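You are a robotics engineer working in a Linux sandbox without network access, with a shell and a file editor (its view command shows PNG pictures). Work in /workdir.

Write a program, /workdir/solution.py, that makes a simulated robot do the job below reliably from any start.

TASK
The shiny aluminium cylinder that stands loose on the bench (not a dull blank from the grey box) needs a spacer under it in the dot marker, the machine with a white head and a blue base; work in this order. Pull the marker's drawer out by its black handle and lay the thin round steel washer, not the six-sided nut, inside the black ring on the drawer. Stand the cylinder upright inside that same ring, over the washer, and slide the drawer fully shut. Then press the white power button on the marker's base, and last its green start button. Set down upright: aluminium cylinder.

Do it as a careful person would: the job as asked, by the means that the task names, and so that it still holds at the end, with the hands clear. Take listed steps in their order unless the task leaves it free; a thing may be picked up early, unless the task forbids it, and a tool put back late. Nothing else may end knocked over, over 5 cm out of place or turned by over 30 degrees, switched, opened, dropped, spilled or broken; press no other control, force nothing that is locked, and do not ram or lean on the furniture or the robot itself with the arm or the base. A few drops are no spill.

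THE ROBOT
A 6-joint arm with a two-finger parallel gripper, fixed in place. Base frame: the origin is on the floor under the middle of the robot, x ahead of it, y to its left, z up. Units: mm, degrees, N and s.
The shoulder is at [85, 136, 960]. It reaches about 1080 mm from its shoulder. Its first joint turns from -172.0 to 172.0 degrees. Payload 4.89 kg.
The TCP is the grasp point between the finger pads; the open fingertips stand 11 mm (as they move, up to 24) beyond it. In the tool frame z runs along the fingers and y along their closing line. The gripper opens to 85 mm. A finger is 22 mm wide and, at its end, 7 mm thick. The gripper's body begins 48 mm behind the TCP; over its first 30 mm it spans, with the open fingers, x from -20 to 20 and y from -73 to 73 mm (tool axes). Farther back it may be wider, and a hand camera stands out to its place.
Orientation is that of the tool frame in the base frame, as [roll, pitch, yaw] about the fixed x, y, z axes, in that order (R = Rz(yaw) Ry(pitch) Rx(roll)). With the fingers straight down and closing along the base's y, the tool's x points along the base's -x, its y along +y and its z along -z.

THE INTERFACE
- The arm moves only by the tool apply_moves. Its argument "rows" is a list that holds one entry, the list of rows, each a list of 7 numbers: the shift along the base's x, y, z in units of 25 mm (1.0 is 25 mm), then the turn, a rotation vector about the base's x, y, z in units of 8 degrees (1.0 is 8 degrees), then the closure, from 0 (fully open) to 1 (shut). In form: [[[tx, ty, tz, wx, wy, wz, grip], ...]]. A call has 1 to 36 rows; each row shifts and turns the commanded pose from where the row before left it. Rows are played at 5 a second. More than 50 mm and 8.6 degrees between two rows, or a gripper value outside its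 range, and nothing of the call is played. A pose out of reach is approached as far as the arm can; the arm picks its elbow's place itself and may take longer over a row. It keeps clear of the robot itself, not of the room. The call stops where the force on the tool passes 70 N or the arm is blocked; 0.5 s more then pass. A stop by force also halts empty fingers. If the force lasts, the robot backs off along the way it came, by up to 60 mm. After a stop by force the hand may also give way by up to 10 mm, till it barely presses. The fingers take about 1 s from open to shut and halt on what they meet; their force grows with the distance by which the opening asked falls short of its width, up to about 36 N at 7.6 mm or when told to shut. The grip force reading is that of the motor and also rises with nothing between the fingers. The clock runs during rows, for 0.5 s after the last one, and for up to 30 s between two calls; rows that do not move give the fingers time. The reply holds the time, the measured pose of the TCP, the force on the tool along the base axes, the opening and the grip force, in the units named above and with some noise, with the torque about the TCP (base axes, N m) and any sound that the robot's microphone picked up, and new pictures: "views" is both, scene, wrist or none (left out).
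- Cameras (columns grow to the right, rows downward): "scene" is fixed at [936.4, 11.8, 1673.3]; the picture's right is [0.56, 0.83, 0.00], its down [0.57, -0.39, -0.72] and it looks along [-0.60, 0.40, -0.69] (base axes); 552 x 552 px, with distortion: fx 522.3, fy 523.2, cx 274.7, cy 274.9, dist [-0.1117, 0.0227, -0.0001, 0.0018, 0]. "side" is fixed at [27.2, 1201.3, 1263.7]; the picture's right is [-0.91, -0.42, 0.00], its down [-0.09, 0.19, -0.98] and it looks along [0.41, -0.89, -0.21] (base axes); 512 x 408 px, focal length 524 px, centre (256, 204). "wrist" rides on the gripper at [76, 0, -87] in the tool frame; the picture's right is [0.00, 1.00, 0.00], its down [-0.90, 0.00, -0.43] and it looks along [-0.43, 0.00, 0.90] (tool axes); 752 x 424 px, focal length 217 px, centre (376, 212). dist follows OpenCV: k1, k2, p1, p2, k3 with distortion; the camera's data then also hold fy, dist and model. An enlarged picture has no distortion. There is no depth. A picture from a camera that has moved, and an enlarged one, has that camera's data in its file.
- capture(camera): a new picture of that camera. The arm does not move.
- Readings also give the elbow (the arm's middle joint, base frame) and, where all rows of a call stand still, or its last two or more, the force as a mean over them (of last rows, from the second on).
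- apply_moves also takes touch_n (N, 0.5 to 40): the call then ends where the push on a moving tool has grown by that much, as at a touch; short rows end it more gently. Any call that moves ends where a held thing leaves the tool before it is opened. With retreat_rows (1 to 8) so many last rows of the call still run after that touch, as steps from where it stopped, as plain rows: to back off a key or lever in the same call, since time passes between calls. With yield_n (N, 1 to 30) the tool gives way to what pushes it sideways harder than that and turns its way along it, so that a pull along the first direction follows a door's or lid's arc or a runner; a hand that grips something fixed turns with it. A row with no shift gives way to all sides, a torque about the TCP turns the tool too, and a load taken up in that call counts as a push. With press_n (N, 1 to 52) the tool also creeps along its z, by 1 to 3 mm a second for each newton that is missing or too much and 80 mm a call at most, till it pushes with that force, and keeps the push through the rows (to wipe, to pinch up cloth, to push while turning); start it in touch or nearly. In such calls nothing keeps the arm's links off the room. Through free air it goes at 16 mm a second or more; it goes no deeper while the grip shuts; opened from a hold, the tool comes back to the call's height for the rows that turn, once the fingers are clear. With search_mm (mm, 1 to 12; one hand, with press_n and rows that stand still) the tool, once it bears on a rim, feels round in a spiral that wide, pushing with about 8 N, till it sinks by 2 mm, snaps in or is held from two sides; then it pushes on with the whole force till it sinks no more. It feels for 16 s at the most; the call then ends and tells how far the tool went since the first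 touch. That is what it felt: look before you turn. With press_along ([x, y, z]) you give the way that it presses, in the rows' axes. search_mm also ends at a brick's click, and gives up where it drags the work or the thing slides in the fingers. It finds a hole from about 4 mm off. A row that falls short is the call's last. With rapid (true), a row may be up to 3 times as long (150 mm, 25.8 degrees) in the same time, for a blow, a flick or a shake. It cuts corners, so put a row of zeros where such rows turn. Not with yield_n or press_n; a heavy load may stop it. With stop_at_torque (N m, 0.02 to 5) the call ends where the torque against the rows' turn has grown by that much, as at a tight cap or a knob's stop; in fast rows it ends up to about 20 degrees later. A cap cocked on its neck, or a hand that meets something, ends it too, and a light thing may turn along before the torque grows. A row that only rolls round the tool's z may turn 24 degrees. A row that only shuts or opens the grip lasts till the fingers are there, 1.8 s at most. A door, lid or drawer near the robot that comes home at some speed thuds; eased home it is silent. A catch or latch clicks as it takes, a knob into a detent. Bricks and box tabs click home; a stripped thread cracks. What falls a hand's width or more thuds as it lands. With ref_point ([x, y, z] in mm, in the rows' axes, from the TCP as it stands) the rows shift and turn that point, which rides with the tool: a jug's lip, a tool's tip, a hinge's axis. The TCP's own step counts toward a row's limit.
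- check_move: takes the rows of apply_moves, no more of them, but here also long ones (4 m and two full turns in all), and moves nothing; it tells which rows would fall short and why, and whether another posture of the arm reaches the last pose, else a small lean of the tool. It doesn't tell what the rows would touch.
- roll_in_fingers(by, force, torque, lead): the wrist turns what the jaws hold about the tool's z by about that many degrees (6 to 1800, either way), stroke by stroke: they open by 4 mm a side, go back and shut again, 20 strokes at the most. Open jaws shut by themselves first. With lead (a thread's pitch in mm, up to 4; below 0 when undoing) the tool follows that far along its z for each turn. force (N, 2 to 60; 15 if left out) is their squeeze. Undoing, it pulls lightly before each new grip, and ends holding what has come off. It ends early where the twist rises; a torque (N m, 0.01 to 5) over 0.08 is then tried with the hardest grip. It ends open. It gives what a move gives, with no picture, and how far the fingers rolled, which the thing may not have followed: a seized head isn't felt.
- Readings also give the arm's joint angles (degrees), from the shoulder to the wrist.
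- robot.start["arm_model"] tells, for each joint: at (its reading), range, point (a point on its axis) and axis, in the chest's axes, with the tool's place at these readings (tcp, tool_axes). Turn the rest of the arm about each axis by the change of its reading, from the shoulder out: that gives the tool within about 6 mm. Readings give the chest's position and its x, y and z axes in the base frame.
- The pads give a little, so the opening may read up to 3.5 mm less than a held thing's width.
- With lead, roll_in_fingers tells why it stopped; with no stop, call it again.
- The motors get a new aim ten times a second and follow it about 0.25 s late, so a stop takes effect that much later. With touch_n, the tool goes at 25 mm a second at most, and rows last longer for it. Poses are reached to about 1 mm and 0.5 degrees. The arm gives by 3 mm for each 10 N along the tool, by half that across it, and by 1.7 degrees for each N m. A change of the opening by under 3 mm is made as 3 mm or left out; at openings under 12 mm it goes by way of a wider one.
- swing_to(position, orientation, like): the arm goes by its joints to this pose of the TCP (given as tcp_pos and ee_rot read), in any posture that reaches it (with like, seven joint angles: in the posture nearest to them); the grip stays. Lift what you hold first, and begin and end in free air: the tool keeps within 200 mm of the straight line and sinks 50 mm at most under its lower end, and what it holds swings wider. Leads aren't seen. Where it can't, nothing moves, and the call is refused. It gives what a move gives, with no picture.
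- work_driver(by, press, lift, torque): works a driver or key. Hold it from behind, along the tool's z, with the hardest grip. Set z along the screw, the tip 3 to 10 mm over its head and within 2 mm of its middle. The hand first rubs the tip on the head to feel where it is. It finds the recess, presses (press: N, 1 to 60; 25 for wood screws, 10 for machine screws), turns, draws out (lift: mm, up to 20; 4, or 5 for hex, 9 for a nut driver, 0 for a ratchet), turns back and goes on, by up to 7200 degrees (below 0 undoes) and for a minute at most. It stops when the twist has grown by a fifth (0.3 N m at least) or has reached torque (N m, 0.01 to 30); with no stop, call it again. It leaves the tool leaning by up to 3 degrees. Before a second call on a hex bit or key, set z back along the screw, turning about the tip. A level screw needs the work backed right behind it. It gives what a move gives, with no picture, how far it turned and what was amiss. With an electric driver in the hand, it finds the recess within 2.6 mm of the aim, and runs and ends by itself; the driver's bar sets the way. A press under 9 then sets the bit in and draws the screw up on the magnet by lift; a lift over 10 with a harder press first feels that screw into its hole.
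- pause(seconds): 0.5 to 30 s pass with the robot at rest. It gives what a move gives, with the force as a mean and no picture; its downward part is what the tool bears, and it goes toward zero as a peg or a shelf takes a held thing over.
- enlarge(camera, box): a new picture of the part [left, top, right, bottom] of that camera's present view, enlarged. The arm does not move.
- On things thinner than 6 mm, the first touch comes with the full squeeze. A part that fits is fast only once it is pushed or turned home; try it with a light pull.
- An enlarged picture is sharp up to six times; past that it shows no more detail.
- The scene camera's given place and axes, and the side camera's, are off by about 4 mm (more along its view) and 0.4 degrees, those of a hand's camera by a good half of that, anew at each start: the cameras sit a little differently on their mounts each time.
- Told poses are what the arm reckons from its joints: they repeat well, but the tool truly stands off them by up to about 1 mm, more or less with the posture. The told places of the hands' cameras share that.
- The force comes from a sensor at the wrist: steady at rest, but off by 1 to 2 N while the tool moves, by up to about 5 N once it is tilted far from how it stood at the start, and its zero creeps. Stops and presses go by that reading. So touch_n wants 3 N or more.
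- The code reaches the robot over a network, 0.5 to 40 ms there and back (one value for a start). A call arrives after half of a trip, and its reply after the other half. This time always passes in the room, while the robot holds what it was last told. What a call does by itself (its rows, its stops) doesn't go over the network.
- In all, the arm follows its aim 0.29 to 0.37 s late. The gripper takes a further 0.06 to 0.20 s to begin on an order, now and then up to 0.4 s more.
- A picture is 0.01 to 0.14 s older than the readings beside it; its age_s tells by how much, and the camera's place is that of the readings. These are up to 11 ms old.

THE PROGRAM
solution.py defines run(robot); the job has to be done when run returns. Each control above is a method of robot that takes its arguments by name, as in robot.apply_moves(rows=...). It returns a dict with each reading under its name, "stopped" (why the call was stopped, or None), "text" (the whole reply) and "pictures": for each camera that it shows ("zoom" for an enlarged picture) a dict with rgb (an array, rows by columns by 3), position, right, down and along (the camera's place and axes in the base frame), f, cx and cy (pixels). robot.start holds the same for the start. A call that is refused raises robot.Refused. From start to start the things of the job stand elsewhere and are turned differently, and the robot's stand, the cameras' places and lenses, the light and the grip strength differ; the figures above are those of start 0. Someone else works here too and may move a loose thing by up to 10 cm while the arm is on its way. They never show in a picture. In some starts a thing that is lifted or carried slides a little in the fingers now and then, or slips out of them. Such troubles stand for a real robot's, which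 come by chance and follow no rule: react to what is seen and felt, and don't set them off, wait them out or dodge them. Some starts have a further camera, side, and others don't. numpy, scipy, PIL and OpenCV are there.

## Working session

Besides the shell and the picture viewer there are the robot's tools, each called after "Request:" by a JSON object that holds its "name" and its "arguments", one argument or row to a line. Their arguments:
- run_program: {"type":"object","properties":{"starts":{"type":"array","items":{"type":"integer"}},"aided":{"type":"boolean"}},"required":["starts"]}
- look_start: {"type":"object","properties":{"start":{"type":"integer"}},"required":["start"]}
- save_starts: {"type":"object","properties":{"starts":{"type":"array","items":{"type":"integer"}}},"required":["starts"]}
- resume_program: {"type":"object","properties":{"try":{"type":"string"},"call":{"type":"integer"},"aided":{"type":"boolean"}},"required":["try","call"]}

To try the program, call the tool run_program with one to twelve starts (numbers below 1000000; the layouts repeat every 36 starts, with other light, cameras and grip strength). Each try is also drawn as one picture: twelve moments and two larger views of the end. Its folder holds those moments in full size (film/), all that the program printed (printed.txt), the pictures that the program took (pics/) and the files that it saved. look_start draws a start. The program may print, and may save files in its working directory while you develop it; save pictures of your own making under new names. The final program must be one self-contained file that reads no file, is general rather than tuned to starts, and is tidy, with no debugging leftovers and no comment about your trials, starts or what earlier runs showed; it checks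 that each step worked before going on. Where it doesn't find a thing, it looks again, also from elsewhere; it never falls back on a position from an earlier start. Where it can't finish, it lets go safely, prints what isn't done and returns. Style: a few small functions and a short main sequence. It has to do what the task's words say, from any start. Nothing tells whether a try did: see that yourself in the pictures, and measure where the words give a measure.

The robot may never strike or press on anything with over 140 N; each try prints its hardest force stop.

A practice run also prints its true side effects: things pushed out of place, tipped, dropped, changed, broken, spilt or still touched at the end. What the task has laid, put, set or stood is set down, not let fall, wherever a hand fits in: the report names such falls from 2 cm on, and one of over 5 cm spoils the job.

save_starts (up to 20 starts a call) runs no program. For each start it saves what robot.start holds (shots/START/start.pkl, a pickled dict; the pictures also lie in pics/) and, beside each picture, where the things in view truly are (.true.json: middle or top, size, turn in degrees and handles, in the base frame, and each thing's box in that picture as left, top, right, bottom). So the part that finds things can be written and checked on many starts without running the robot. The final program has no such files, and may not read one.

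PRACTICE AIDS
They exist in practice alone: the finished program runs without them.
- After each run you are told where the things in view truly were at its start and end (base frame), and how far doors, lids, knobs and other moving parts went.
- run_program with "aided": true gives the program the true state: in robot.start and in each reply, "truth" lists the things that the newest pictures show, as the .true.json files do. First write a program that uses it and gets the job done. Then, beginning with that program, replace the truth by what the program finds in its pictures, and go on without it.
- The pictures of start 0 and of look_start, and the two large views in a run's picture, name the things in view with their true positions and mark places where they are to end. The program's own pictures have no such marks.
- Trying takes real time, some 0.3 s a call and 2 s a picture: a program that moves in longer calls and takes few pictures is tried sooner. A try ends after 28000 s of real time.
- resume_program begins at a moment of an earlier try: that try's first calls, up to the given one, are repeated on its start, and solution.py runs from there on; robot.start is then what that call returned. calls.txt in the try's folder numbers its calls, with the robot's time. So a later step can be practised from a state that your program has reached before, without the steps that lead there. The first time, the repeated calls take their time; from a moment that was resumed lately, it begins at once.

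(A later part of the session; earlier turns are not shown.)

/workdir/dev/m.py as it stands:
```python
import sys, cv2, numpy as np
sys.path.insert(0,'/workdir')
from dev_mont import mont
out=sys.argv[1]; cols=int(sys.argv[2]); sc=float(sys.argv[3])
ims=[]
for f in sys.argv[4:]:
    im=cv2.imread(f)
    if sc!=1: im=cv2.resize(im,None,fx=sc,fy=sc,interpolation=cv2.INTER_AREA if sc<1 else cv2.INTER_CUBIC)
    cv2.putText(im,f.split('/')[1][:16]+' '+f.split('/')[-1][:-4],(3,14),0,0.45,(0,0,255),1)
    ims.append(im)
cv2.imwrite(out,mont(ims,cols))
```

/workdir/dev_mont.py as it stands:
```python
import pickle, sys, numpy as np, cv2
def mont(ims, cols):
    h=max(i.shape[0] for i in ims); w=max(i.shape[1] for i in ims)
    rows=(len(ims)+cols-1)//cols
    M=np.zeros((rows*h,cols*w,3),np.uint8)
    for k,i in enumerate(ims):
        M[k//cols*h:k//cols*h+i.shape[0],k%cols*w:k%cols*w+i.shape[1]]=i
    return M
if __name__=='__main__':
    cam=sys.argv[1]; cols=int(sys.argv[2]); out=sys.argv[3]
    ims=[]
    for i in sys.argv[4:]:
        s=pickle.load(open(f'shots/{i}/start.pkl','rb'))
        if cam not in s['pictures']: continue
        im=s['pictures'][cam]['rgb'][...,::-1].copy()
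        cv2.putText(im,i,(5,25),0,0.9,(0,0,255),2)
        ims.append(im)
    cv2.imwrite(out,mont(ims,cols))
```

```bash
cd /workdir && grep -n -E 'feel_down|set_opening|carry|TRUE washer' runs/007_start5/log.txt | grep -v drawer | cut -d: -f2- | cut -c1-170 | head -70; echo; sed -n '/^39 /,/^60 /p' runs/007_start1/log.txt | cut -c1-170
```

```text
      TRUE washer [-205.4 -219.4  -43.2] tilt 0  rel [  24.5 -220.  -292.5]
39 lay_washer>pick_up>grasp>feel_down t64 [-203.7 -218.7  -15.8] h0 l0 F [-0.2, 0.0, 0.5] op 36.0  
40 lay_washer>pick_up>grasp>feel_down t66 [-203.7 -218.8  -21.4] h0 l0 F [0.1, 0.5, 1.2] op 36.0  stopped in row 7: touch
41 lay_washer>pick_up>grasp>set_opening t69 [-203.6 -219.1  -20.1] h0 l0 F [-0.1, -0.6, 3.7] op 24.1  
      TRUE washer [-204.9 -218.6  -42.8] tilt 1  rel [ -1.3   0.6 -22.6]
42 lay_washer>carry_to_ring t70 [-204.  -219.     0.4] h0 l0 F [0.2, 0.1, -0.6] op 24.1  
      TRUE washer [-204.9 -218.6  -21.8] tilt 1  rel [ -0.8   0.4 -22.1]
43 lay_washer>carry_to_ring t71 [-207.2 -219.3    2. ] h0 l0 F [0.2, -0.1, -0.4] op 16.8  stopped in row 2: the held thing left the tool; the commanded pose is now the me
      TRUE washer [-205.6 -219.3  -42.8] tilt 0  rel [  1.6   0.1 -44.8]
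44 lay_washer>let_go>set_opening t72 [-207.3 -219.3    2. ] h0 l0 F [0.5, 0.0, -0.2] op 33.9  
60 lay_washer>pick_up>grasp>feel_down t89 [-204.3 -220.   -15.8] h0 l0 F [-0.3, -0.3, 0.4] op 36.5  
61 lay_washer>pick_up>grasp>feel_down t91 [-204.2 -220.2  -21.5] h0 l0 F [-0.3, 0.2, 1.0] op 36.5  stopped in row 7: touch
62 lay_washer>pick_up>grasp>set_opening t93 [-204.2 -219.8  -20.3] h0 l0 F [-0.7, 0.0, 3.2] op 23.5  
      TRUE washer [-204.9 -220.   -42.8] tilt 0  rel [ -0.7  -0.1 -22.5]
63 lay_washer>carry_to_ring t94 [-204.4 -220.1    0.3] h0 l0 F [-0.3, -0.1, -0.6] op 16.8  stopped in row 3: the held thing left the tool; the commanded pose is now the m
      TRUE washer [-201.3 -220.7  -42.8] tilt 0  rel [  3.1  -0.6 -43. ]
64 lay_washer>let_go>set_opening t96 [-204.4 -220.1    0.3] h0 l0 F [0.1, 0.0, -0.5] op 33.9  
80 lay_washer>pick_up>grasp>feel_down t112 [-200.  -221.   -15.5] h0 l0 F [-0.2, -0.4, 0.8] op 36.5  
81 lay_washer>pick_up>grasp>feel_down t114 [-200.  -220.9  -21.5] h0 l0 F [0.2, 0.2, 1.0] op 36.5  stopped in row 7: touch
82 lay_washer>pick_up>grasp>set_opening t115 [-200.  -221.2  -20.1] h0 l0 F [0.0, -0.4, 3.3] op 23.5  
      TRUE washer [-201.3 -220.7  -42.8] tilt 1  rel [ -1.3   0.5 -22.6]
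83 lay_washer>carry_to_ring t117 [-200.1 -221.     0.1] h0 l0 F [0.0, -0.3, -0.5] op 23.5  
      TRUE washer [-201.3 -220.7  -21.8] tilt 1  rel [ -1.3   0.3 -21.9]
84 lay_washer>carry_to_ring t118 [-207.4 -220.7    2. ] h0 l0 F [0.1, 0.0, 0.1] op 16.8  stopped in row 2: the held thing left the tool; the commanded pose is now the mea
      TRUE washer [-205.6 -213.6  -42.8] tilt 0  rel [  1.8   7.1 -44.7]
85 lay_washer>let_go>set_opening t119 [-207.4 -220.7    2. ] h0 l0 F [0.6, 0.3, 0.1] op 33.9  
101 lay_washer>pick_up>grasp>feel_down t136 [-204.5 -213.8  -15. ] h0 l0 F [-0.3, 0.0, 1.0] op 36.8  
102 lay_washer>pick_up>grasp>feel_down t138 [-205.2 -213.7  -21.5] h0 l0 F [-0.2, 0.0, 0.9] op 36.8  stopped in row 8: touch
103 lay_washer>pick_up>grasp>set_opening t140 [-205.2 -213.8  -20.1] h0 l0 F [-0.9, -0.1, 3.3] op 23.5  
      TRUE washer [-205.6 -213.6  -42.8] tilt 1  rel [ -0.4   0.2 -22.6]
104 lay_washer>carry_to_ring t141 [-205.6 -213.7    0.5] h0 l0 F [-0.3, 0.1, -0.5] op 16.8  stopped in row 3: the held thing left the tool; the commanded pose is now the 
      TRUE washer [-204.9 -221.4  -42.8] tilt 0  rel [  0.7  -7.6 -43.3]
105 lay_washer>let_go>set_opening t142 [-205.6 -213.7    0.5] h0 l0 F [-0.2, 0.0, -0.7] op 33.9  
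121 lay_washer>pick_up>grasp>feel_down t159 [-204.1 -222.7  -16. ] h0 l0 F [-0.3, -0.1, 0.7] op 36.5  
122 lay_washer>pick_up>grasp>feel_down t161 [-203.7 -222.8  -21.1] h0 l0 F [-0.3, -0.1, 1.1] op 36.5  stopped in row 7: touch
123 lay_washer>pick_up>grasp>set_opening t163 [-203.7 -222.2  -20.3] h0 l0 F [-0.4, -0.1, 3.0] op 23.2  
      TRUE washer [-205.6 -222.1  -42.8] tilt 0  rel [ -1.9   0.1 -22.5]
124 lay_washer>carry_to_ring t164 [-204.1 -222.3    0.8] h0 l0 F [-0.1, -0.1, -0.4] op 23.2  
      TRUE washer [-205.6 -222.1  -21.8] tilt 0  rel [ -1.5   0.2 -22.5]
125 lay_washer>carry_to_ring t165 [-207.2 -222.     1.5] h0 l0 F [0.2, 0.2, 0.0] op 23.2  
      TRUE washer [-208.4 -222.1  -20.8] tilt 1  rel [ -1.2  -0.1 -22.3]
126 lay_washer>carry_to_ring t167 [-206.8  -91.3    1.4] h0 l0 F [0.2, -0.5, 0.6] op 23.2  
      TRUE washer [-207.8  -91.3  -20.8] tilt 0  rel [ -1.1   0.1 -22.1]
127 lay_washer>carry_to_ring t169 [-206.6  -92.5   48.5] h0 l0 F [-0.4, 0.1, -0.4] op 23.2  
      TRUE washer [-207.8  -92.7   26.3] tilt 0  rel [ -1.2  -0.2 -22.2]
128 lay_washer>carry_to_ring t171 [-160.3   -0.    47.1] h0 l0 F [0.2, -0.4, 0.0] op 23.2  
      TRUE washer [-162.    -0.    25.3] tilt 1  rel [ -1.7  -0.  -21.9]
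      TRUE washer [-162.    -0.    25.3] tilt 0  rel [ -1.8  -0.1 -21.9]
130 lay_washer>feel_down t173 [-159.9    0.4   30.4] h0 l0 F [0.1, -0.4, 0.4] op 23.2  
      TRUE washer [-161.3    0.7    8.3] tilt 0  rel [ -1.3   0.4 -22.1]
131 lay_washer>feel_down t176 [-159.8    0.4   23.5] h0 l0 F [-0.2, 0.3, 1.1] op 23.2  stopped in row 8: touch
      TRUE washer [-161.3    0.7    1.3] tilt 0  rel [ -1.5   0.4 -22.3]
132 lay_washer>let_go>set_opening t177 [-159.8    0.4   23.5] h0 l0 F [-0.4, 0.2, 0.8] op 34.5  
148 stand_cylinder>pick_up>grasp>set_opening t192 [-244.7  186.6    5. ] h0 l0 F [-0.9, 0.9, 1.6] op 64.7  
150 stand_cylinder>carry_to_ring t194 [-245.1  186.3   26.6] h0 l0 F [-0.2, 0.1, -6.5] op 64.7  
151 stand_cylinder>carry_to_ring t195 [-227.6  113.2   27.4] h0 l0 F [-0.5, 0.4, -5.9] op 64.7  
152 stand_cylinder>carry_to_ring t197 [-227.   112.5   73. ] h0 l0 F [0.0, 0.1, -6.3] op 64.7  
153 stand_cylinder>carry_to_ring t199 [-160.1    0.6   72.5] h0 l0 F [-0.6, 0.2, -6.1] op 64.7  
156 stand_cylinder>feel_down t202 [-160.4   -0.5   57.5] h0 l0 F [-0.3, 0.2, -5.5] op 64.7  
157 stand_cylinder>feel_down t204 [-159.9   -0.4   51.5] h0 l0 F [-0.2, -0.2, -4.5] op 64.7  stopped in row 9: touch
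158 stand_cylinder>let_go>set_opening t206 [-159.9   -0.4   51.5] h0 l0 F [-0.5, -0.5, 0.5] op 85.3  
      TRUE washer [-10.7   0.2   1.3] tilt 0  rel [196.9  -0.4  -6.3]
      TRUE washer [-1.5  0.9  1.3] tilt 0  rel [197.1   0.2  -6.4]

39 lay_washer>pick_up>grasp>feel_down t66 [-298.3 -245.1  -15.4] h0 l0 F [0.5, -0.6, 0.8] op 36.4  
40 lay_washer>pick_up>grasp>feel_down t68 [-297.6 -245.   -21.6] h0 l0 F [0.9, -0.5, 1.5] op 36.4  stopped in row 8: touch
41 lay_washer>pick_up>grasp>set_opening t70 [-297.8 -244.9  -20.4] h0 l0 F [0.3, -1.0, 3.4] op 23.6  
42 lay_washer>carry_to_ring t71 [-297.9 -244.8    0.5] h0 l0 F [0.6, -0.1, -0.8] op 23.6  
      TRUE washer [-297.6 -245.   -21.2] tilt 0  rel [  0.2  -0.2 -21.7]
43 lay_washer>carry_to_ring t74 [-206.5  -91.6    1.8] h0 l0 F [1.1, -0.9, -0.1] op 23.6  
      TRUE washer [-206.4  -91.9  -20.2] tilt 0  rel [  0.1  -0.3 -22. ]
44 lay_washer>carry_to_ring t75 [-207.4  -92.3   47.4] h0 l0 F [0.9, -0.3, -0.6] op 23.6  
      TRUE washer [-207.8  -91.9   25.8] tilt 0  rel [ -0.4   0.4 -21.6]
45 lay_washer>carry_to_ring t78 [-159.7   -0.3   47.1] h0 l0 F [1.0, -0.4, 0.3] op 23.6  
      TRUE washer [-160.1    0.2   25.8] tilt 0  rel [ -0.4   0.5 -21.3]
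46 lay_washer t79 [-159.7   -0.3   47.2] h0 l0 F [0.5, -1.4, 0.5] op 23.6  
      TRUE washer [-160.1    0.2   25.8] tilt 1  rel [ -0.4   0.5 -21.4]
47 lay_washer>feel_down t80 [-159.5   -0.4   32.7] h0 l0 F [0.1, -0.4, 0.2] op 14.8  stopped in row 4: the held thing left the tool; the commanded pose is now the measure
      TRUE washer [-157.3   14.4    1.8] tilt 0  rel [  2.2  14.7 -30.9]
48 lay_washer>let_go>set_opening t82 [-159.5   -0.4   32.6] h0 l0 F [0.1, -0.5, 0.7] op 34.0  
49 lay_washer>let_go t83 [-159.7   -0.3   92.8] h0 l0 F [1.2, -0.3, -0.5] op 34.0  
50 lay_washer>inspect_ring>travel t85 [-159.8   -0.2   95. ] h0 l0 F [0.3, -0.6, -0.2] op 85.2  
51 lay_washer>inspect_ring>look capture
52 lay_washer>inspect_ring>zoom enlarge
   = best_circle [-158.7   -0.2   12. ] score 0.95
   = inspect_ring [-160.    0.    0.] 
   = best_circle [-156.8   14.6    2.5] score 0.58
53 lay_washer>pick_up>sightings>travel t87 [-230.4 -169.8  170. ] h0 l0 F [0.7, -0.2, -0.2] op 85.2  
54 lay_washer>pick_up>sightings>look capture
   = candidates [array([-116. , -265.1,  -41.5])] 
55 lay_washer>pick_up>sightings>reaches check every row is in reach
56 lay_washer>pick_up>sightings>travel t89 [-155.9 -264.4   89.4] h0 l0 F [-0.2, -0.5, -0.3] op 85.2  
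57 lay_washer>pick_up>sightings>look capture
   = best_circle None score 0.56
   = confirm None 
58 lay_washer>pick_up>sightings>travel t90 [-150.3 -260.   200.2] h0 l0 F [0.6, -0.6, -0.7] op 85.2  
59 lay_washer>pick_up>sightings>look capture
   = candidates [array([-117.4, -262.8,  -41.5])] 
60 lay_washer>pick_up>sightings>reaches check every row is in reach
```

```bash
cd /workdir && sed -n '/^30 /,/^125 /p' runs/007_start8/log.txt | grep -E 'feel_down|set_opening|carry|TRUE|choose' | cut -c1-170; echo; sed -n '/^33 /,/^62 /p' runs/007_start9/log.txt | grep -E 'feel_down|set_opening|carry|TRUE|choose|confirm'| cut -c1-170;  sed -n '/^30 /,/^45 /p' runs/007_start10/log.txt | cut -c1-170
```

```text
34 lay_washer>pick_up>grasp>choose_grasp>reaches check every row is in reach
   = choose_grasp (-90, 0) 
39 lay_washer>pick_up>grasp>feel_down t66 [-331.  -102.6  -15.4] h-90 l0 F [-0.3, -0.5, -0.1] op 35.5  
      TRUE washer [-266.1 -143.8  -43.2] tilt 0  rel [ 64.9 -41.3 -27.8]
40 lay_washer>pick_up>grasp>feel_down t68 [-331.1 -102.5  -21.2] h-90 l0 F [-0.4, -0.3, 1.3] op 35.5  stopped in row 8: touch
41 lay_washer>pick_up>grasp>set_opening t70 [-330.4 -102.6  -20.1] h-90 l0 F [0.3, 1.1, 2.5] op 18.1  
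42 lay_washer>pick_up>grasp>let_go>set_opening t72 [-331.4 -102.6  -21.1] h-90 l0 F [-0.1, -0.1, 0.5] op 35.9  
53 lay_washer>pick_up>grasp>choose_grasp>reaches check every row is in reach
   = choose_grasp (0, 0) 
58 lay_washer>pick_up>grasp>feel_down t90 [-266.4 -144.7  -15.8] h0 l0 F [-0.5, -0.1, 0.1] op 35.9  
59 lay_washer>pick_up>grasp>feel_down t92 [-266.1 -144.4  -21.3] h0 l0 F [-0.2, 0.3, 0.8] op 35.9  stopped in row 7: touch
60 lay_washer>pick_up>grasp>set_opening t94 [-266.2 -144.7  -19.9] h0 l0 F [-0.5, 0.1, 2.4] op 24.1  
      TRUE washer [-266.8 -144.5  -43.2] tilt 0  rel [ -0.6   0.2 -23.3]
61 lay_washer>carry_to_ring t96 [-266.2 -144.8    0.9] h0 l0 F [-0.9, 0.3, -0.4] op 24.1  
      TRUE washer [-266.8 -144.5  -22.2] tilt 0  rel [ -0.6   0.3 -23.1]
62 lay_washer>carry_to_ring t97 [-207.1  -91.7    1.2] h0 l0 F [-0.6, -0.6, -0.5] op 16.3  stopped in row 5: the held thing left the tool; the commanded pose is now the m
      TRUE washer [-208.9  -80.8  -43.2] tilt 0  rel [ -1.8  11.  -44.4]
63 lay_washer>let_go>set_opening t99 [-207.1  -91.7    1.2] h0 l0 F [-0.4, -0.9, -0.6] op 34.4  
74 lay_washer>pick_up>grasp>choose_grasp>reaches check every row is in reach
   = choose_grasp (-90, 0) 
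79 lay_washer>pick_up>grasp>feel_down t117 [-208.8  -82.2  -16.2] h-90 l0 F [-0.3, 0.0, 0.5] op 35.9  
80 lay_washer>pick_up>grasp>feel_down t119 [-208.6  -82.2  -21.2] h-90 l0 F [-0.4, -0.1, 0.7] op 35.9  stopped in row 7: touch
81 lay_washer>pick_up>grasp>set_opening t122 [-209.   -82.1  -17.7] h-90 l0 F [-0.9, -0.2, 2.1] op 16.3  stopped in row 3: the held thing left the tool; the commanded pos
      TRUE washer [-206.1  -80.8  -43.2] tilt 0  rel [  2.9   1.3 -25.5]
82 lay_washer>pick_up>grasp>let_go>set_opening t123 [-209.   -82.1  -17.7] h-90 l0 F [-0.2, -0.1, 0.2] op 36.3  
      TRUE washer [-205.4  -81.5  -43.2] tilt 0  rel [  3.6   0.6 -25.5]
93 lay_washer>pick_up>grasp>choose_grasp>reaches check every row is in reach
   = choose_grasp (-90, 0) 
98 lay_washer>pick_up>grasp>feel_down t143 [-205.8  -82.9  -14.7] h-90 l0 F [-0.6, -0.3, 0.3] op 35.9  
99 lay_washer>pick_up>grasp>feel_down t145 [-205.5  -82.8  -21.2] h-90 l0 F [-1.0, -0.7, 0.6] op 35.9  stopped in row 8: touch
100 lay_washer>pick_up>grasp>set_opening t147 [-205.4  -82.6  -20. ] h-90 l0 F [-0.7, 0.3, 2.7] op 23.7  
      TRUE washer [-206.1  -80.8  -43.2] tilt 1  rel [ -0.7   1.8 -23.2]
101 lay_washer>carry_to_ring t148 [-206.2  -82.5   -3.3] h-90 l0 F [0.2, -0.1, -0.3] op 6.7  stopped in row 2: the held thing left the tool; the commanded pose is now the
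      TRUE washer [-208.9  -80.8  -43.2] tilt 0  rel [ -2.7   1.7 -39.9]
102 lay_washer>let_go>set_opening t150 [-206.2  -82.5   -3.3] h-90 l0 F [-0.1, 0.0, -0.1] op 34.4  
113 lay_washer>pick_up>grasp>choose_grasp>reaches check every row is in reach
   = choose_grasp (-90, 0) 
118 lay_washer>pick_up>grasp>feel_down t169 [-209.1  -82.2  -15.4] h-90 l0 F [-0.1, 0.2, 0.6] op 35.5  
119 lay_washer>pick_up>grasp>feel_down t171 [-208.7  -81.9  -21.2] h-90 l0 F [-0.1, -0.4, 1.2] op 35.5  stopped in row 8: touch
120 lay_washer>pick_up>grasp>set_opening t173 [-208.6  -82.6  -20.1] h-90 l0 F [0.0, -0.2, 2.6] op 23.7  
      TRUE washer [-208.2  -81.5  -43.2] tilt 0  rel [  0.4   1.1 -23.1]
121 lay_washer>carry_to_ring t174 [-208.7  -82.6    0.5] h-90 l0 F [-0.7, 0.7, -0.4] op 23.7  
      TRUE washer [-209.6  -81.5  -22.2] tilt 0  rel [ -0.9   1.1 -22.7]
122 lay_washer>carry_to_ring t176 [-208.9  -82.5   47.9] h-90 l0 F [0.0, 0.3, -0.8] op 23.7  
      TRUE washer [-208.9  -80.8   25.8] tilt 0  rel [ -0.    1.7 -22.1]
123 lay_washer>carry_to_ring t180 [-159.7    0.5   47.9] h0 l0 F [-0.2, -0.3, 0.2] op 23.7  
      TRUE washer [-160.3    0.6   25.8] tilt 0  rel [ -0.6   0.1 -22.1]
125 lay_washer>feel_down t182 [-159.7   -0.2   28.8] h0 l0 F [0.0, 0.2, 0.2] op 23.7  

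   = confirm [-199.9 -136.5  -41.5] 
34 lay_washer>pick_up>grasp>choose_grasp>reaches check every row is in reach
   = choose_grasp (15, 0) 
39 lay_washer>pick_up>grasp>feel_down t65 [-199.8 -136.5  -15.9] h15 l0 F [-0.2, -0.5, -0.1] op 36.0  
40 lay_washer>pick_up>grasp>feel_down t67 [-199.7 -136.7  -21.5] h15 l0 F [-0.3, 0.7, 0.8] op 36.0  stopped in row 8: touch
41 lay_washer>pick_up>grasp>set_opening t70 [-199.5 -137.5  -18. ] h15 l0 F [0.3, 0.2, 1.3] op 18.3  stopped in row 3: the held thing left the tool; the commanded pose is
      TRUE washer [-199.1 -141.6  -43.8] tilt 0  rel [  0.4  -4.1 -25.8]
42 lay_washer>pick_up>grasp>let_go>set_opening t72 [-199.5 -137.5  -17.9] h15 l0 F [-0.3, 0.4, 0.3] op 36.4  
   = confirm None 
   = confirm [-197.9 -143.   -41.5] 
55 lay_washer>pick_up>grasp>choose_grasp>reaches check every row is in reach
   = choose_grasp (15, 0) 
60 lay_washer>pick_up>grasp>feel_down t91 [-197.7 -142.7  -15.3] h15 l0 F [-0.4, 0.0, 0.3] op 36.0  
61 lay_washer>pick_up>grasp>feel_down t93 [-197.8 -143.   -21.4] h15 l0 F [0.1, 0.3, 1.0] op 36.4  stopped in row 9: touch
62 lay_washer>pick_up>grasp>set_opening t96 [-197.9 -142.9  -20.5] h15 l0 F [0.0, -1.0, 2.6] op 23.7  
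30 lay_washer>pick_up>sightings>look capture
   = candidates [array([-184.7, -255.7,  -41.5]), array([ -76.7, -220.6,  -41.5]), array([ -71.1, -134.3,  -16.5])] 
31 lay_washer>pick_up>sightings>reaches check every row is in reach
32 lay_washer>pick_up>sightings>travel t56 [-224.2 -255.1   90.6] h0 l0 F [-0.5, 0.5, 0.0] op 85.1  
33 lay_washer>pick_up>sightings>look capture
   = best_circle [-184.2 -255.6  -41.5] score 0.91
   = confirm [-184.2 -255.6  -41.5] 
34 lay_washer>pick_up>grasp>choose_grasp>reaches check every row is in reach
   = choose_grasp (-60, 0) 
35 lay_washer>pick_up>grasp t59 [-224.3 -255.1   59.4] h-60 l0 F [-0.5, -0.1, 0.9] op 35.7  
36 lay_washer>pick_up>grasp t60 [-184.7 -255.6   50.3] h-60 l0 F [-0.6, 0.1, 0.6] op 35.7  
37 lay_washer>pick_up>grasp>look capture
   = best_circle [-185.  -256.1  -41.5] score 0.98
38 lay_washer>pick_up>grasp t61 [-184.6 -255.6   50.4] h-60 l0 F [-0.2, -0.4, 0.1] op 35.7  
39 lay_washer>pick_up>grasp>feel_down t65 [-184.9 -256.1  -15.5] h-60 l0 F [-0.3, 0.4, 0.4] op 35.7  
      TRUE washer [-128.3 -190.8  -42.5] tilt 0  rel [ 56.6  65.3 -27. ]
40 lay_washer>pick_up>grasp>feel_down t66 [-185.  -255.6  -21.6] h-60 l0 F [-0.1, -0.2, 0.9] op 35.7  stopped in row 6: touch
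41 lay_washer>pick_up>grasp>set_opening t68 [-185.2 -255.9  -20.6] h-60 l0 F [-0.6, -1.4, 3.0] op 17.9  
42 lay_washer>pick_up>grasp>let_go>set_opening t70 [-185.  -255.6  -21.7] h-60 l0 F [-0.3, 0.2, 0.9] op 36.1  
43 lay_washer>pick_up>grasp>let_go t71 [-184.7 -255.8   38.4] h-60 l0 F [-0.3, 0.4, 0.0] op 36.1  
44 lay_washer>pick_up>sightings>reaches check every row is in reach
45 lay_washer>pick_up>sightings>travel t72 [-184.9 -255.9   79.8] h-60 l0 F [-0.2, -0.8, -0.1] op 36.1  
```

```bash
cd /workdir && grep -h '"washer"' -A12 shots/5/pics/*scene.true.json | tr -d ' \n' | cut -c1-400; echo; cat > dev/exp_grip.py <<'EOF'
import numpy as np
def run(robot):
    log = open("log.txt", "w")
    st = [robot.start]
    op = [36.0]
    def play(rows, **k):
        st[0] = robot.apply_moves(rows=[[[float(v) for v in [*r, 1 - op[0] / 85]] for r in rows]], **k); return st[0]
    def pos(): return np.array(st[0]["tcp_pos"], float)
    def move(t, step=20, **k):
        d = np.array(t) - pos(); n = int(np.linalg.norm(d) / step + 1)
        return play([[*d / n / 25, 0, 0, 0]] * n + [[0] * 6], **k)
    def washer():
        return np.array([t for t in st[0]["truth"] if t["name"] == "washer"][0]["centre"], float)
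    play([[0] * 6], views="wrist")
    for rep in range(6):
        for close in (18, 0, 22, 20.5):
            w = washer(); op[0] = 36
            move([w[0], w[1], 900 + 22.6 + 8])
            move([w[0], w[1], 900 + 22.6 - 6], step=1.5, touch_n=4)
            z0 = pos()[2]
            op[0] = close
            r = play([[0] * 6] * 3)
            p2 = pos()
            out = ["%4.1f" % close, "z %.1f %.1f" % (z0, p2[2]), "op %.1f gf %.0f Fz %.1f" % (r["opening"], r["grip_force"], r["force"][2]), "POP" if r["stopped"] else ""]
            for d in ([0, 0, 20], [-40, 20, 20], [0, 0, 20], [-40, 20, 20], [0, 0, 20]):
                if st[0]["stopped"]: break
                r = move(p2 + d)
                out += ["| %.1f %.0f z%.1f" % (r["opening"], r["grip_force"], (washer() - pos())[2]), "DROP" if r["stopped"] else ""]
            print(*out, file=log, flush=True)
            if not st[0]["stopped"]: move(p2 + [0, 0, 0.5])
            op[0] = 36; play([[0] * 6] * 3)
            move([*pos()[:2], 935])
EOF
cp dev/exp_grip.py solution.py
```

```text
{"time_s":0.0,"things":[{"name":"markerdrawer","centre":[530.0,629.0,939.0],"handles":[[424.0,523.0,940.0]],"moves":"slides","axis":[-0.71,-0.71,0.0],"now":0.0,"shut_open":[0.0,160.0],"box":[318,293,496,359]},{"name":"washer","centre":[575.0,365.0,901.0],"size":[24.0,24.0,3.0],"yaw":169.0,"tilt":0,"foot_top_z":[900.0,903.0],"box":[289,427,306,442]},{"name":"markernest","top":[566.0,665.0,944.0],"s
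```

Request:
{"name": "resume_program", "arguments": {
  "try": "007_start5",
  "call": 38,
  "aided": true
}}

```text
start 5: the program ran to its end; ended at 383 s after 221 calls; force stops 0; side effects: none; picture: runs/008_start5/film.png
truly, at the start (base frame, mm): marker drawer middle [530.0, 629.0, 939.0], slid to 0.0 (shut 0.0, open 160.0); washer middle [575.0, 365.0, 901.0], turned 169.0 degrees; marker nest top [566.0, 665.0, 944.0], turned 45.0 degrees; turned aluminium part middle [260.0, 624.0, 934.0], turned -140.0 degrees; marker power button middle [400.0, 654.0, 935.0], slid to -0.0 (shut 0.0, open 4.0); marker start button middle [555.0, 498.0, 935.0], slid to -0.0 (shut 0.0, open 4.0); bench scale tare button middle [699.0, 183.0, 919.0], slid to -0.0 (shut 0.0, open 2.0)
truly, at the end (base frame, mm): marker drawer middle [417.0, 516.0, 939.0], slid to 160.0 (shut 0.0, open 160.0); washer middle [611.0, 334.0, 901.0], turned 177.0 degrees; marker nest top [453.0, 551.0, 944.0], turned 45.0 degrees; turned aluminium part middle [260.0, 624.0, 934.0], turned -140.0 degrees; marker power button middle [400.0, 654.0, 935.0], slid to -0.0 (shut 0.0, open 4.0); marker start button middle [555.0, 498.0, 935.0], slid to -0.0 (shut 0.0, open 4.0); bench scale middle [722.0, 282.0, 909.0], turned -45.0 degrees; left side bench drawer middle [617.0, 411.0, 777.0], slid to 0.0 (shut 0.0, open 425.0); bench scale tare button middle [701.0, 182.0, 919.0], slid to -0.0 (shut 0.0, open 2.0); nut middle [701.0, 488.0, 904.0], turned 45.0 degrees; raw aluminium blank middle [890.0, 501.0, 938.0], turned 169.0 degrees; raw aluminium blank middle [958.0, 434.0, 938.0], turned 107.0 degrees; sponge middle [841.0, 35.0, 916.0]; grey stock box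 middle [990.0, 466.0, 925.0], turned 45.0 degrees; sanding block middle [976.0, 141.0, 915.0], turned 125.0 degrees; raw aluminium blank middle [1025.0, 367.0, 938.0], turned 45.0 degrees
truly, parts that move: marker drawer slides from 0 (shut) to 160 (open) mm: 0 at the start, 0 to 160 on the way, 160 at the end; marker power button slides from 0 (shut) to 4 (open) mm: -0 at the start, -0 to -0 on the way, -0 at the end; marker start button slides from 0 (shut) to 4 (open) mm: -0 at the start, -0 to -0 on the way, -0 at the end; bench scale tare button slides from 0 (shut) to 2 (open) mm: -0 at the start, -0 to -0 on the way, -0 at the end; left side bench drawer slides from 0 (shut) to 425 (open) mm: 0 at the start, 0 to 0 on the way, 0 at the end
```

```bash
cd /workdir && cat runs/008_start5/log.txt
```

```text
18.0 z 922.4 923.8 op 24.1 gf 22 Fz 2.9  | 24.1 22 z-22.7  | 24.1 22 z-22.8  | 16.8 0 z-42.8 DROP
 0.0 z 922.2 923.5 op 23.5 gf 40 Fz 3.3  | 23.5 40 z-22.3  | 23.5 40 z-22.3  | 23.5 40 z-22.6  | 23.5 39 z-22.7  | 23.5 40 z-22.4 
22.0 z 922.3 923.3 op 23.5 gf 18 Fz 2.7  | 23.5 17 z-21.6  | 23.5 18 z-22.0  | 23.5 17 z-22.1  | 23.5 18 z-22.3  | 23.5 17 z-22.4 
20.5 z 922.3 923.8 op 23.5 gf 18 Fz 3.2  | 18.3 0 z-41.2 DROP
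18.0 z 922.2 923.8 op 23.5 gf 22 Fz 3.6  | 23.5 21 z-22.4  | 23.5 22 z-22.4  | 16.8 0 z-42.8 DROP
 0.0 z 922.5 923.7 op 23.5 gf 39 Fz 4.5  | 23.5 39 z-22.0  | 23.5 40 z-21.9  | 23.5 40 z-21.8  | 23.5 40 z-22.5  | 23.5 40 z-23.0 
22.0 z 922.5 923.3 op 23.5 gf 18 Fz 2.8  | 23.5 18 z-21.6  | 23.5 17 z-22.0  | 23.5 18 z-22.1  | 23.5 17 z-22.0  | 23.5 18 z-22.2 
20.5 z 922.5 923.5 op 23.2 gf 19 Fz 3.3  | 23.2 18 z-22.5  | 23.2 18 z-22.2  | 23.2 18 z-22.5  | 23.2 18 z-22.3  | 23.2 18 z-21.6 
18.0 z 922.4 923.5 op 23.2 gf 23 Fz 2.5  | 23.2 23 z-22.1  | 23.2 24 z-22.7  | 23.2 24 z-21.7  | 23.2 23 z-21.8  | 23.2 23 z-21.7 
 0.0 z 922.6 925.9 op 0.0 gf 30 Fz 1.8 POP
22.0 z 922.5 923.7 op 23.2 gf 18 Fz 2.9  | 21.5 0 z-40.8 DROP
20.5 z 922.7 923.5 op 23.2 gf 18 Fz 2.6  | 18.0 0 z-41.3 DROP
18.0 z 922.4 923.4 op 23.2 gf 23 Fz 2.7  | 23.2 24 z-22.3  | 23.2 23 z-22.3  | 23.2 22 z-22.0  | 23.2 23 z-22.6  | 23.2 23 z-22.5 
 0.0 z 922.3 923.6 op 23.2 gf 40 Fz 2.6  | 23.2 40 z-21.7  | 23.2 40 z-22.5  | 23.2 40 z-22.2  | 23.2 40 z-22.2  | 23.2 40 z-22.3 
22.0 z 922.4 923.4 op 23.2 gf 18 Fz 2.7  | 23.2 19 z-22.2  | 23.2 18 z-22.3  | 23.2 18 z-22.3  | 23.2 18 z-22.6  | 23.2 19 z-22.2 
20.5 z 922.3 923.4 op 23.2 gf 19 Fz 2.7  | 23.2 20 z-21.8  | 23.2 19 z-21.8  | 23.2 19 z-22.6  | 23.2 19 z-21.9  | 23.2 19 z-22.9 
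18.0 z 922.4 923.4 op 23.2 gf 24 Fz 2.8  | 23.2 23 z-22.4  | 23.2 23 z-22.6  | 23.2 23 z-22.5  | 23.2 23 z-22.7  | 23.2 23 z-22.5 
 0.0 z 922.3 925.9 op 0.0 gf 30 Fz 1.3 POP
22.0 z 922.4 923.5 op 23.2 gf 18 Fz 3.0  | 23.2 18 z-22.1  | 23.2 18 z-22.1  | 23.2 18 z-21.9  | 23.2 18 z-22.2  | 23.2 18 z-22.1 
20.5 z 922.5 925.9 op 18.3 gf 2 Fz 7.4  | 20.9 0 z-41.5 DROP
18.0 z 922.7 926.1 op 18.0 gf 1 Fz 0.7 POP
 0.0 z 930.1 930.8 op 0.0 gf 32 Fz 0.3  | 0.0 32 z-49.7  | 0.0 32 z-50.1  | 0.0 32 z-49.9  | 0.0 32 z-49.3  | 0.0 32 z-49.8 
22.0 z 930.4 930.6 op 21.5 gf 0 Fz 0.5  | 21.5 0 z-49.4  | 21.5 0 z-49.7  | 21.5 0 z-50.2  | 21.5 0 z-50.0  | 21.5 0 z-49.2 
20.5 z 930.6 931.0 op 20.3 gf 0 Fz 0.4  | 20.3 0 z-50.4  | 20.3 0 z-50.0  | 20.3 0 z-49.8  | 20.3 0 z-50.5  | 20.3 0 z-49.7 
```

```bash
cd /workdir && for s in 5 8 2 3; do echo == $s; sed -n '/stand_cylinder>pick_up>grasp>set_opening/,/stand_cylinder>let_go>set/p' runs/007_start$s/log.txt | grep -E 'TRUE tur|NOTE' | cut -c1-150; done; for s in 2 3 4 7 9 10 11; do echo == $s;  sed -n '/lay_washer>pick_up>grasp>set_opening/,/lay_washer>let_go>set/p' runs/007_start$s/log.txt | grep -E 'TRUE was' | sed 's/.*tilt//' | tr '\n' ' '; echo; done
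```

```text
== 5
      TRUE turned aluminium part [-245.6  186.6   -9.8] tilt 0  rel [ -0.9  -0.1 -14.8]
   NOTE held (np.float32(0.88113016), array([-240.5,  185.9,   22. ])) [-244.7  186.6    5. ]
      TRUE turned aluminium part [-244.9  185.9   12.3] tilt 0  rel [  0.1  -0.4 -14.4]
      TRUE turned aluminium part [-227.2  113.1   12.3] tilt 0  rel [  0.4  -0.1 -15.1]
      TRUE turned aluminium part [-227.9  112.3   58.3] tilt 1  rel [ -0.8  -0.1 -14.7]
      TRUE turned aluminium part [-159.9    0.7   57.3] tilt 0  rel [  0.2   0.1 -15.3]
   NOTE held (np.float32(0.8891633), array([-156. ,   -0. ,   89.5])) [-160.1    0.6   72.5]
      TRUE turned aluminium part [-159.9   -0.7   58.3] tilt 1  rel [  0.1  -0.2 -14.3]
      TRUE turned aluminium part [-160.6   -0.    43.3] tilt 1  rel [ -0.2   0.5 -14.3]
      TRUE turned aluminium part [-159.9   -0.7   36.3] tilt 0  rel [  0.   -0.3 -15.2]
== 8
   NOTE held (np.float32(0.89497024), array([-305.6,  124.7,   21. ])) [-310.2  125.2    5. ]
      TRUE turned aluminium part [-310.4  124.8   11.8] tilt 1  rel [  0.   -0.3 -15.3]
      TRUE turned aluminium part [-227.7  112.9   11.8] tilt 0  rel [  0.1   0.4 -14.8]
      TRUE turned aluminium part [-226.9  112.2   57.8] tilt 0  rel [  0.4   0.  -14.9]
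      TRUE turned aluminium part [-160.3    0.6   57.8] tilt 0  rel [ -0.2   0.9 -14.9]
   NOTE held (np.float32(0.8833801), array([-156.5,   -0.1,   90.7])) [-160.1   -0.3   72.7]
      TRUE turned aluminium part [-160.3    0.6   42.8] tilt 1  rel [ -0.    0.4 -15.1]
      TRUE turned aluminium part [-160.3    0.6   35.8] tilt 0  rel [ -0.4   0.5 -15.5]
== 2
      TRUE turned aluminium part [-318.7  188.7  -10.5] tilt 0  rel [  0.9   0.1 -16.2]
   NOTE held (np.float32(0.8924187), array([-314.2,  187.9,   21.8])) [-319.6  188.7    5.8]
      TRUE turned aluminium part [-318.7  188.7   11.5] tilt 0  rel [  1.    0.4 -15.7]
      TRUE turned aluminium part [-226.6  112.6   11.5] tilt 1  rel [  1.    0.4 -16.6]
      TRUE turned aluminium part [-226.6  114.    57.5] tilt 0  rel [  1.    0.9 -16.5]
      TRUE turned aluminium part [-158.5    1.    57.5] tilt 0  rel [  1.5   0.8 -15.8]
   NOTE held (np.float32(0.9026498), array([-154.1,   -0.3,   89.3])) [-159.9    0.2   73.3]
      TRUE turned aluminium part [-158.5    1.    40.5] tilt 0  rel [  1.2   0.6 -16.6]
      TRUE turned aluminium part [-158.5    1.    35.5] tilt 0  rel [  1.3   0.6 -16.5]
== 3
   NOTE held (np.float32(0.8489576), array([-230.8,  135.2,   21.9])) [-235.1  134.4    4.9]
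      TRUE turned aluminium part [-235.8  134.4   10.8] tilt 0  rel [ -0.4  -0.4 -16.3]
      TRUE turned aluminium part [-227.4  111.7   10.8] tilt 0  rel [  0.2  -0.5 -15.7]
      TRUE turned aluminium part [-227.4  111.7   56.8] tilt 0  rel [ -0.4  -0.5 -16.4]
      TRUE turned aluminium part [-159.8   -0.2   56.8] tilt 0  rel [  0.3  -0.7 -16.2]
   NOTE held (np.float32(0.8723971), array([-155.3,    1.3,   90. ])) [-160.1    0.5   73. ]
      TRUE turned aluminium part [-159.8   -0.2   57.8] tilt 0  rel [  0.1  -0.1 -15.5]
      TRUE turned aluminium part [-159.8   -0.2   41.8] tilt 0  rel [ -0.3  -0.3 -15.8]
      TRUE turned aluminium part [-159.8   -0.2   34.8] tilt 0  rel [ -0.3  -0.1 -16.5]
== 2
 0  rel [ -0.    0.4 -23.3]  1  rel [ -0.6   0.7 -22.9]  0  rel [  0.2   0.9 -22.9]  0  rel [ -0.5   1.1 -22.3]  0  rel [ -0.3  -0.  -22.4]  0  rel [ -0.5   0.2 -22.4]  0  rel [ -0.7   0.8 -23. ] 
== 3
 0  rel [ -1.4  -0.3 -23.5]  0  rel [ -1.3  -0.3 -23.4]  1  rel [ -1.4  -0.1 -23.5]  0  rel [ -1.6  -0.3 -23.6]  0  rel [ -0.9  -0.2 -23.3]  0  rel [ -1.3  -0.8 -23.4]  0  rel [ -1.2  -0.6 -23.2]  0  rel [ -1.4   0.  -23.7] 
== 4
 0  rel [  0.2  -0.1 -23.4]  0  rel [ -0.    0.3 -23.4]  0  rel [ -0.2   0.5 -23. ]  0  rel [ -0.5  -0.5 -22.9]  0  rel [ -0.2  -0.5 -23.1]  0  rel [ -0.6  -0.4 -23.3]  0  rel [  0.   -0.4 -23.7] 
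== 7
 1  rel [ -1.6  -0.3 -23.5]  0  rel [ -1.   -0.7 -22.8]  0  rel [ -1.   -0.6 -22.5]  0  rel [ -0.9  -0.1 -23.6]  1  rel [ -1.2  -0.4 -23.5]  0  rel [ -0.4   0.2 -23.2]  0  rel [ -1.3  -0.4 -23.3] 
== 9
 0  rel [  0.4  -4.1 -25.8]  0  rel [ -0.5   0.6 -23.2]  1  rel [ -0.4   0.4 -23.1]  0  rel [ -0.6   0.7 -23.1]  0  rel [ -0.8  -0.1 -23.2]  0  rel [ -0.6   0.7 -23.1]  0  rel [ -0.8   0.9 -22.6]  0  rel [ -0.7   0.6 -23.3] 
== 10
 0  rel [  0.3  -0.3 -22.3]  0  rel [  0.6   0.4 -21.8]  0  rel [  0.2   0.2 -22.1]  0  rel [  0.3  -0.1 -22.1]  0  rel [  0.3   0.  -21.3]  0  rel [  0.4   0.3 -21.4]  0  rel [  0.4   0.6 -21.6]  0  rel [  0.1   0.6 -21.4]  0  rel [  0.1   0.6 -22.2] 
== 11
 0  rel [ -0.2   0.4 -23. ]  1  rel [ -0.4   0.4 -23.1]  0  rel [ -0.3   0.6 -22.2]  0  rel [ -0.6   0.1 -22.6]  0  rel [ -0.6   0.2 -23. ]  0  rel [ -0.8  -0.1 -22.9]  1  rel [ -0.9   0.4 -23.5]  0  rel [ -0.7   0.1 -22.9] 
```

```bash
cd /workdir && cat > solution.py <<'EOF'
import numpy as np
def run(robot):
    r = robot.enlarge(camera="wrist", box=[296, 190, 456, 280])
    r = robot.enlarge(camera="wrist", box=[326, 210, 426, 266])
    print([ (k, list(v.keys())) for k, v in robot.start["pictures"].items()], robot.start["opening"])
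    r = robot.capture(camera="wrist")
EOF
```

```text
(no output)
```

Request:
{"name": "resume_program", "arguments": {
  "try": "007_start5",
  "call": 42
}}

```text
start 5: the program ran to its end; ended at 70 s after 3 calls; force stops 0; side effects: none; picture: runs/009_start5/film.png
truly, at the start (base frame, mm): marker drawer middle [530.0, 629.0, 939.0], slid to 0.0 (shut 0.0, open 160.0); washer middle [575.0, 365.0, 901.0], turned 169.0 degrees; marker nest top [566.0, 665.0, 944.0], turned 45.0 degrees; turned aluminium part middle [260.0, 624.0, 934.0], turned -140.0 degrees; marker power button middle [400.0, 654.0, 935.0], slid to -0.0 (shut 0.0, open 4.0); marker start button middle [555.0, 498.0, 935.0], slid to -0.0 (shut 0.0, open 4.0); bench scale tare button middle [699.0, 183.0, 919.0], slid to -0.0 (shut 0.0, open 2.0)
truly, at the end (base frame, mm): marker drawer middle [417.0, 516.0, 939.0], slid to 160.0 (shut 0.0, open 160.0); washer middle [575.0, 365.0, 922.0], turned 169.0 degrees; marker nest top [453.0, 551.0, 944.0], turned 45.0 degrees; turned aluminium part middle [260.0, 624.0, 934.0], turned -140.0 degrees; marker power button middle [400.0, 654.0, 935.0], slid to -0.0 (shut 0.0, open 4.0); marker start button middle [555.0, 498.0, 935.0], slid to -0.0 (shut 0.0, open 4.0); bench scale middle [721.0, 283.0, 909.0], turned -45.0 degrees; left side bench drawer middle [617.0, 411.0, 777.0], slid to 0.0 (shut 0.0, open 425.0); nut middle [701.0, 488.0, 904.0], turned 45.0 degrees; raw aluminium blank middle [890.0, 501.0, 938.0], turned 169.0 degrees; raw aluminium blank middle [958.0, 434.0, 938.0], turned 107.0 degrees; sponge middle [841.0, 35.0, 916.0]; grey stock box middle [990.0, 466.0, 925.0], turned 45.0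 degrees; raw aluminium blank middle [955.0, 566.0, 938.0], turned -160.0 degrees; raw aluminium blank middle [1025.0, 367.0, 938.0], turned 45.0 degrees
truly, parts that move: marker drawer slides from 0 (shut) to 160 (open) mm: 0 at the start, 0 to 160 on the way, 160 at the end; marker power button slides from 0 (shut) to 4 (open) mm: -0 at the start, -0 to -0 on the way, -0 at the end; marker start button slides from 0 (shut) to 4 (open) mm: -0 at the start, -0 to -0 on the way, -0 at the end; bench scale tare button slides from 0 (shut) to 2 (open) mm: -0 at the start, -0 to -0 on the way, -0 at the end; left side bench drawer slides from 0 (shut) to 425 (open) mm: 0 at the start, 0 to 0 on the way, 0 at the end
[] 24.1
```

```bash
cd /workdir && ls runs/009_start5/pics && python dev/m.py view/a.png 2 1 runs/009_start5/pics/*.png
```

```text
054_zoom.json
054_zoom.png
055_zoom.json
055_zoom.png
056_wrist.json
056_wrist.png
```

View /workdir/view/a.png

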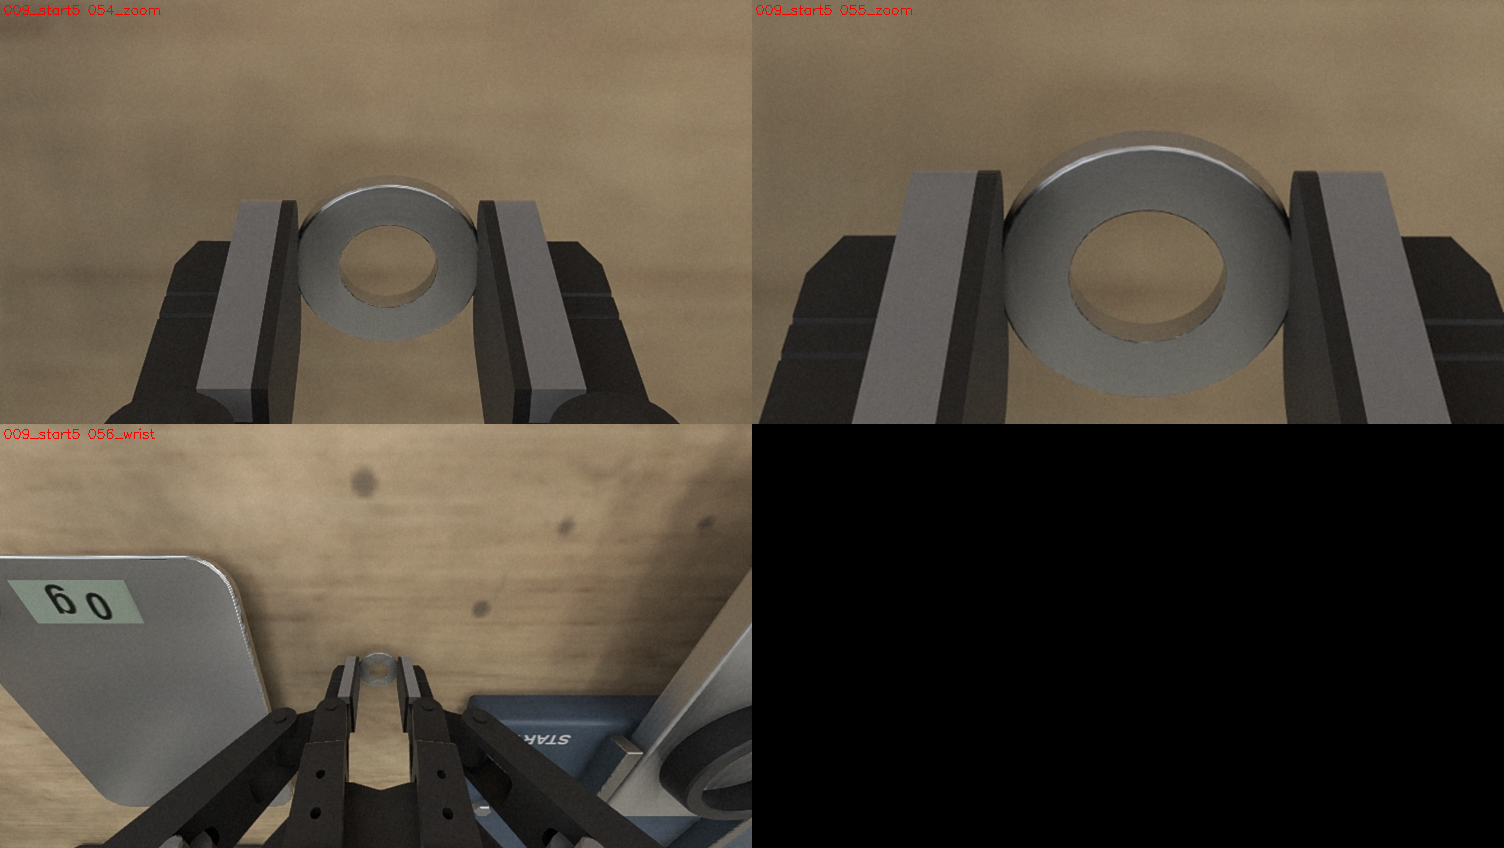

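```bash
cd /workdir && cat > dev/exp_grip.py <<'EOF'
import numpy as np
def run(robot):
    log = open("log.txt", "w")
    st = [robot.start]
    op = [36.0]
    def play(rows, **k):
        st[0] = robot.apply_moves(rows=[[[float(v) for v in [*r, 1 - op[0] / 85]] for r in rows]], **k); return st[0]
    def pos(): return np.array(st[0]["tcp_pos"], float)
    def move(t, step=20, yaw=0, **k):
        d = np.array(t) - pos(); n = int(np.linalg.norm(d) / step + 1)
        return play([[*d / n / 25, 0, 0, yaw / 8 / n]] * n + [[0] * 6], **k)
    def true(): return [t for t in st[0]["truth"] if t["name"] == "washer"][0]
    def washer(): return np.array(true()["centre"], float)
    play([[0] * 6], views="wrist")
    home = washer()
    for rep in range(14):
        for k, close in enumerate((18, 0, 21.5)):
            w = washer(); op[0] = 36
            move([w[0], w[1], 900 + 22.6 + 8], yaw=3.0 if k == 0 else 0)
            move([w[0], w[1], 900 + 22.6 - 6], step=1.5, touch_n=4)
            z0 = pos()[2]; y0 = (true()["yaw"] - st[0]["ee_rot"][2]) % 90
            op[0] = close
            r = play([[0] * 6] * 3)
            p2 = pos()
            out = ["%4.1f" % close, "yaw %2.0f>%2.0f" % (y0, (true()["yaw"] - st[0]["ee_rot"][2]) % 90), "z %.1f %.1f" % (z0, p2[2]), "op %.1f gf %.0f Fz %.1f" % (r["opening"], r["grip_force"], r["force"][2]), "POP" if r["stopped"] else ""]
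            p2[:2] = home[:2]
            for d in ([0, 0, 20], [-40, 20, 20], [0, 0, 20], [-40, 20, 20], [0, 0, 20]):
                if st[0]["stopped"]: break
                r = move(p2 + d)
                out += ["| z%.1f" % ((washer() - pos())[2]), "DROP" if r["stopped"] else ""]
            print(*out, file=log, flush=True)
            if not st[0]["stopped"]: move(p2 + [0, 0, 0.5])
            op[0] = 36; play([[0] * 6] * 3)
            move([*pos()[:2], 935])
EOF
cp dev/exp_grip.py solution.py
```

```text
(no output)
```

Request:
{"name": "resume_program", "arguments": {
  "try": "007_start3",
  "call": 38,
  "aided": true
}}

```text
start 3: the program ran to its end; ended at 649 s after 413 calls; force stops 0; side effects: none; picture: runs/010_start3/film.png
truly, at the start (base frame, mm): marker drawer middle [636.0, 594.0, 939.0], slid to 0.0 (shut 0.0, open 160.0); washer middle [645.0, 233.0, 901.0], turned 89.0 degrees; marker nest top [672.0, 629.0, 944.0], turned 45.0 degrees; turned aluminium part middle [411.0, 558.0, 934.0], turned 41.0 degrees; marker power button middle [506.0, 619.0, 935.0], slid to -0.0 (shut 0.0, open 4.0); marker start button middle [661.0, 463.0, 935.0], slid to -0.0 (shut 0.0, open 4.0)
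truly, at the end (base frame, mm): marker drawer middle [523.0, 481.0, 939.0], slid to 160.0 (shut 0.0, open 160.0); washer middle [648.0, 233.0, 901.0], turned 124.0 degrees; marker nest top [559.0, 516.0, 944.0], turned 45.0 degrees; turned aluminium part middle [411.0, 558.0, 934.0], turned 41.0 degrees; marker power button middle [506.0, 619.0, 935.0], slid to -0.0 (shut 0.0, open 4.0); marker start button middle [661.0, 463.0, 935.0], slid to -0.0 (shut 0.0, open 4.0); bench scale tare button middle [805.0, 148.0, 919.0], slid to -0.0 (shut 0.0, open 2.0); bench scale middle [827.0, 247.0, 909.0], turned -45.0 degrees; nut middle [714.0, 418.0, 904.0], turned 45.0 degrees; left side bench drawer middle [723.0, 375.0, 777.0], slid to 0.0 (shut 0.0, open 425.0); sponge middle [948.0, 0.0, 916.0]; raw aluminium blank middle [996.0, 466.0, 938.0], turned 169.0 degrees
truly, parts that move: marker drawer slides from 0 (shut) to 160 (open) mm: 0 at the start, 0 to 160 on the way, 160 at the end; marker power button slides from 0 (shut) to 4 (open) mm: -0 at the start, -0 to -0 on the way, -0 at the end; marker start button slides from 0 (shut) to 4 (open) mm: -0 at the start, -0 to -0 on the way, -0 at the end; left side bench drawer slides from 0 (shut) to 425 (open) mm: 0 at the start, 0 to 0 on the way, 0 at the end; bench scale tare button slides from 0 (shut) to 2 (open) mm: -0 at the start, -0 to -0 on the way, -0 at the end
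```

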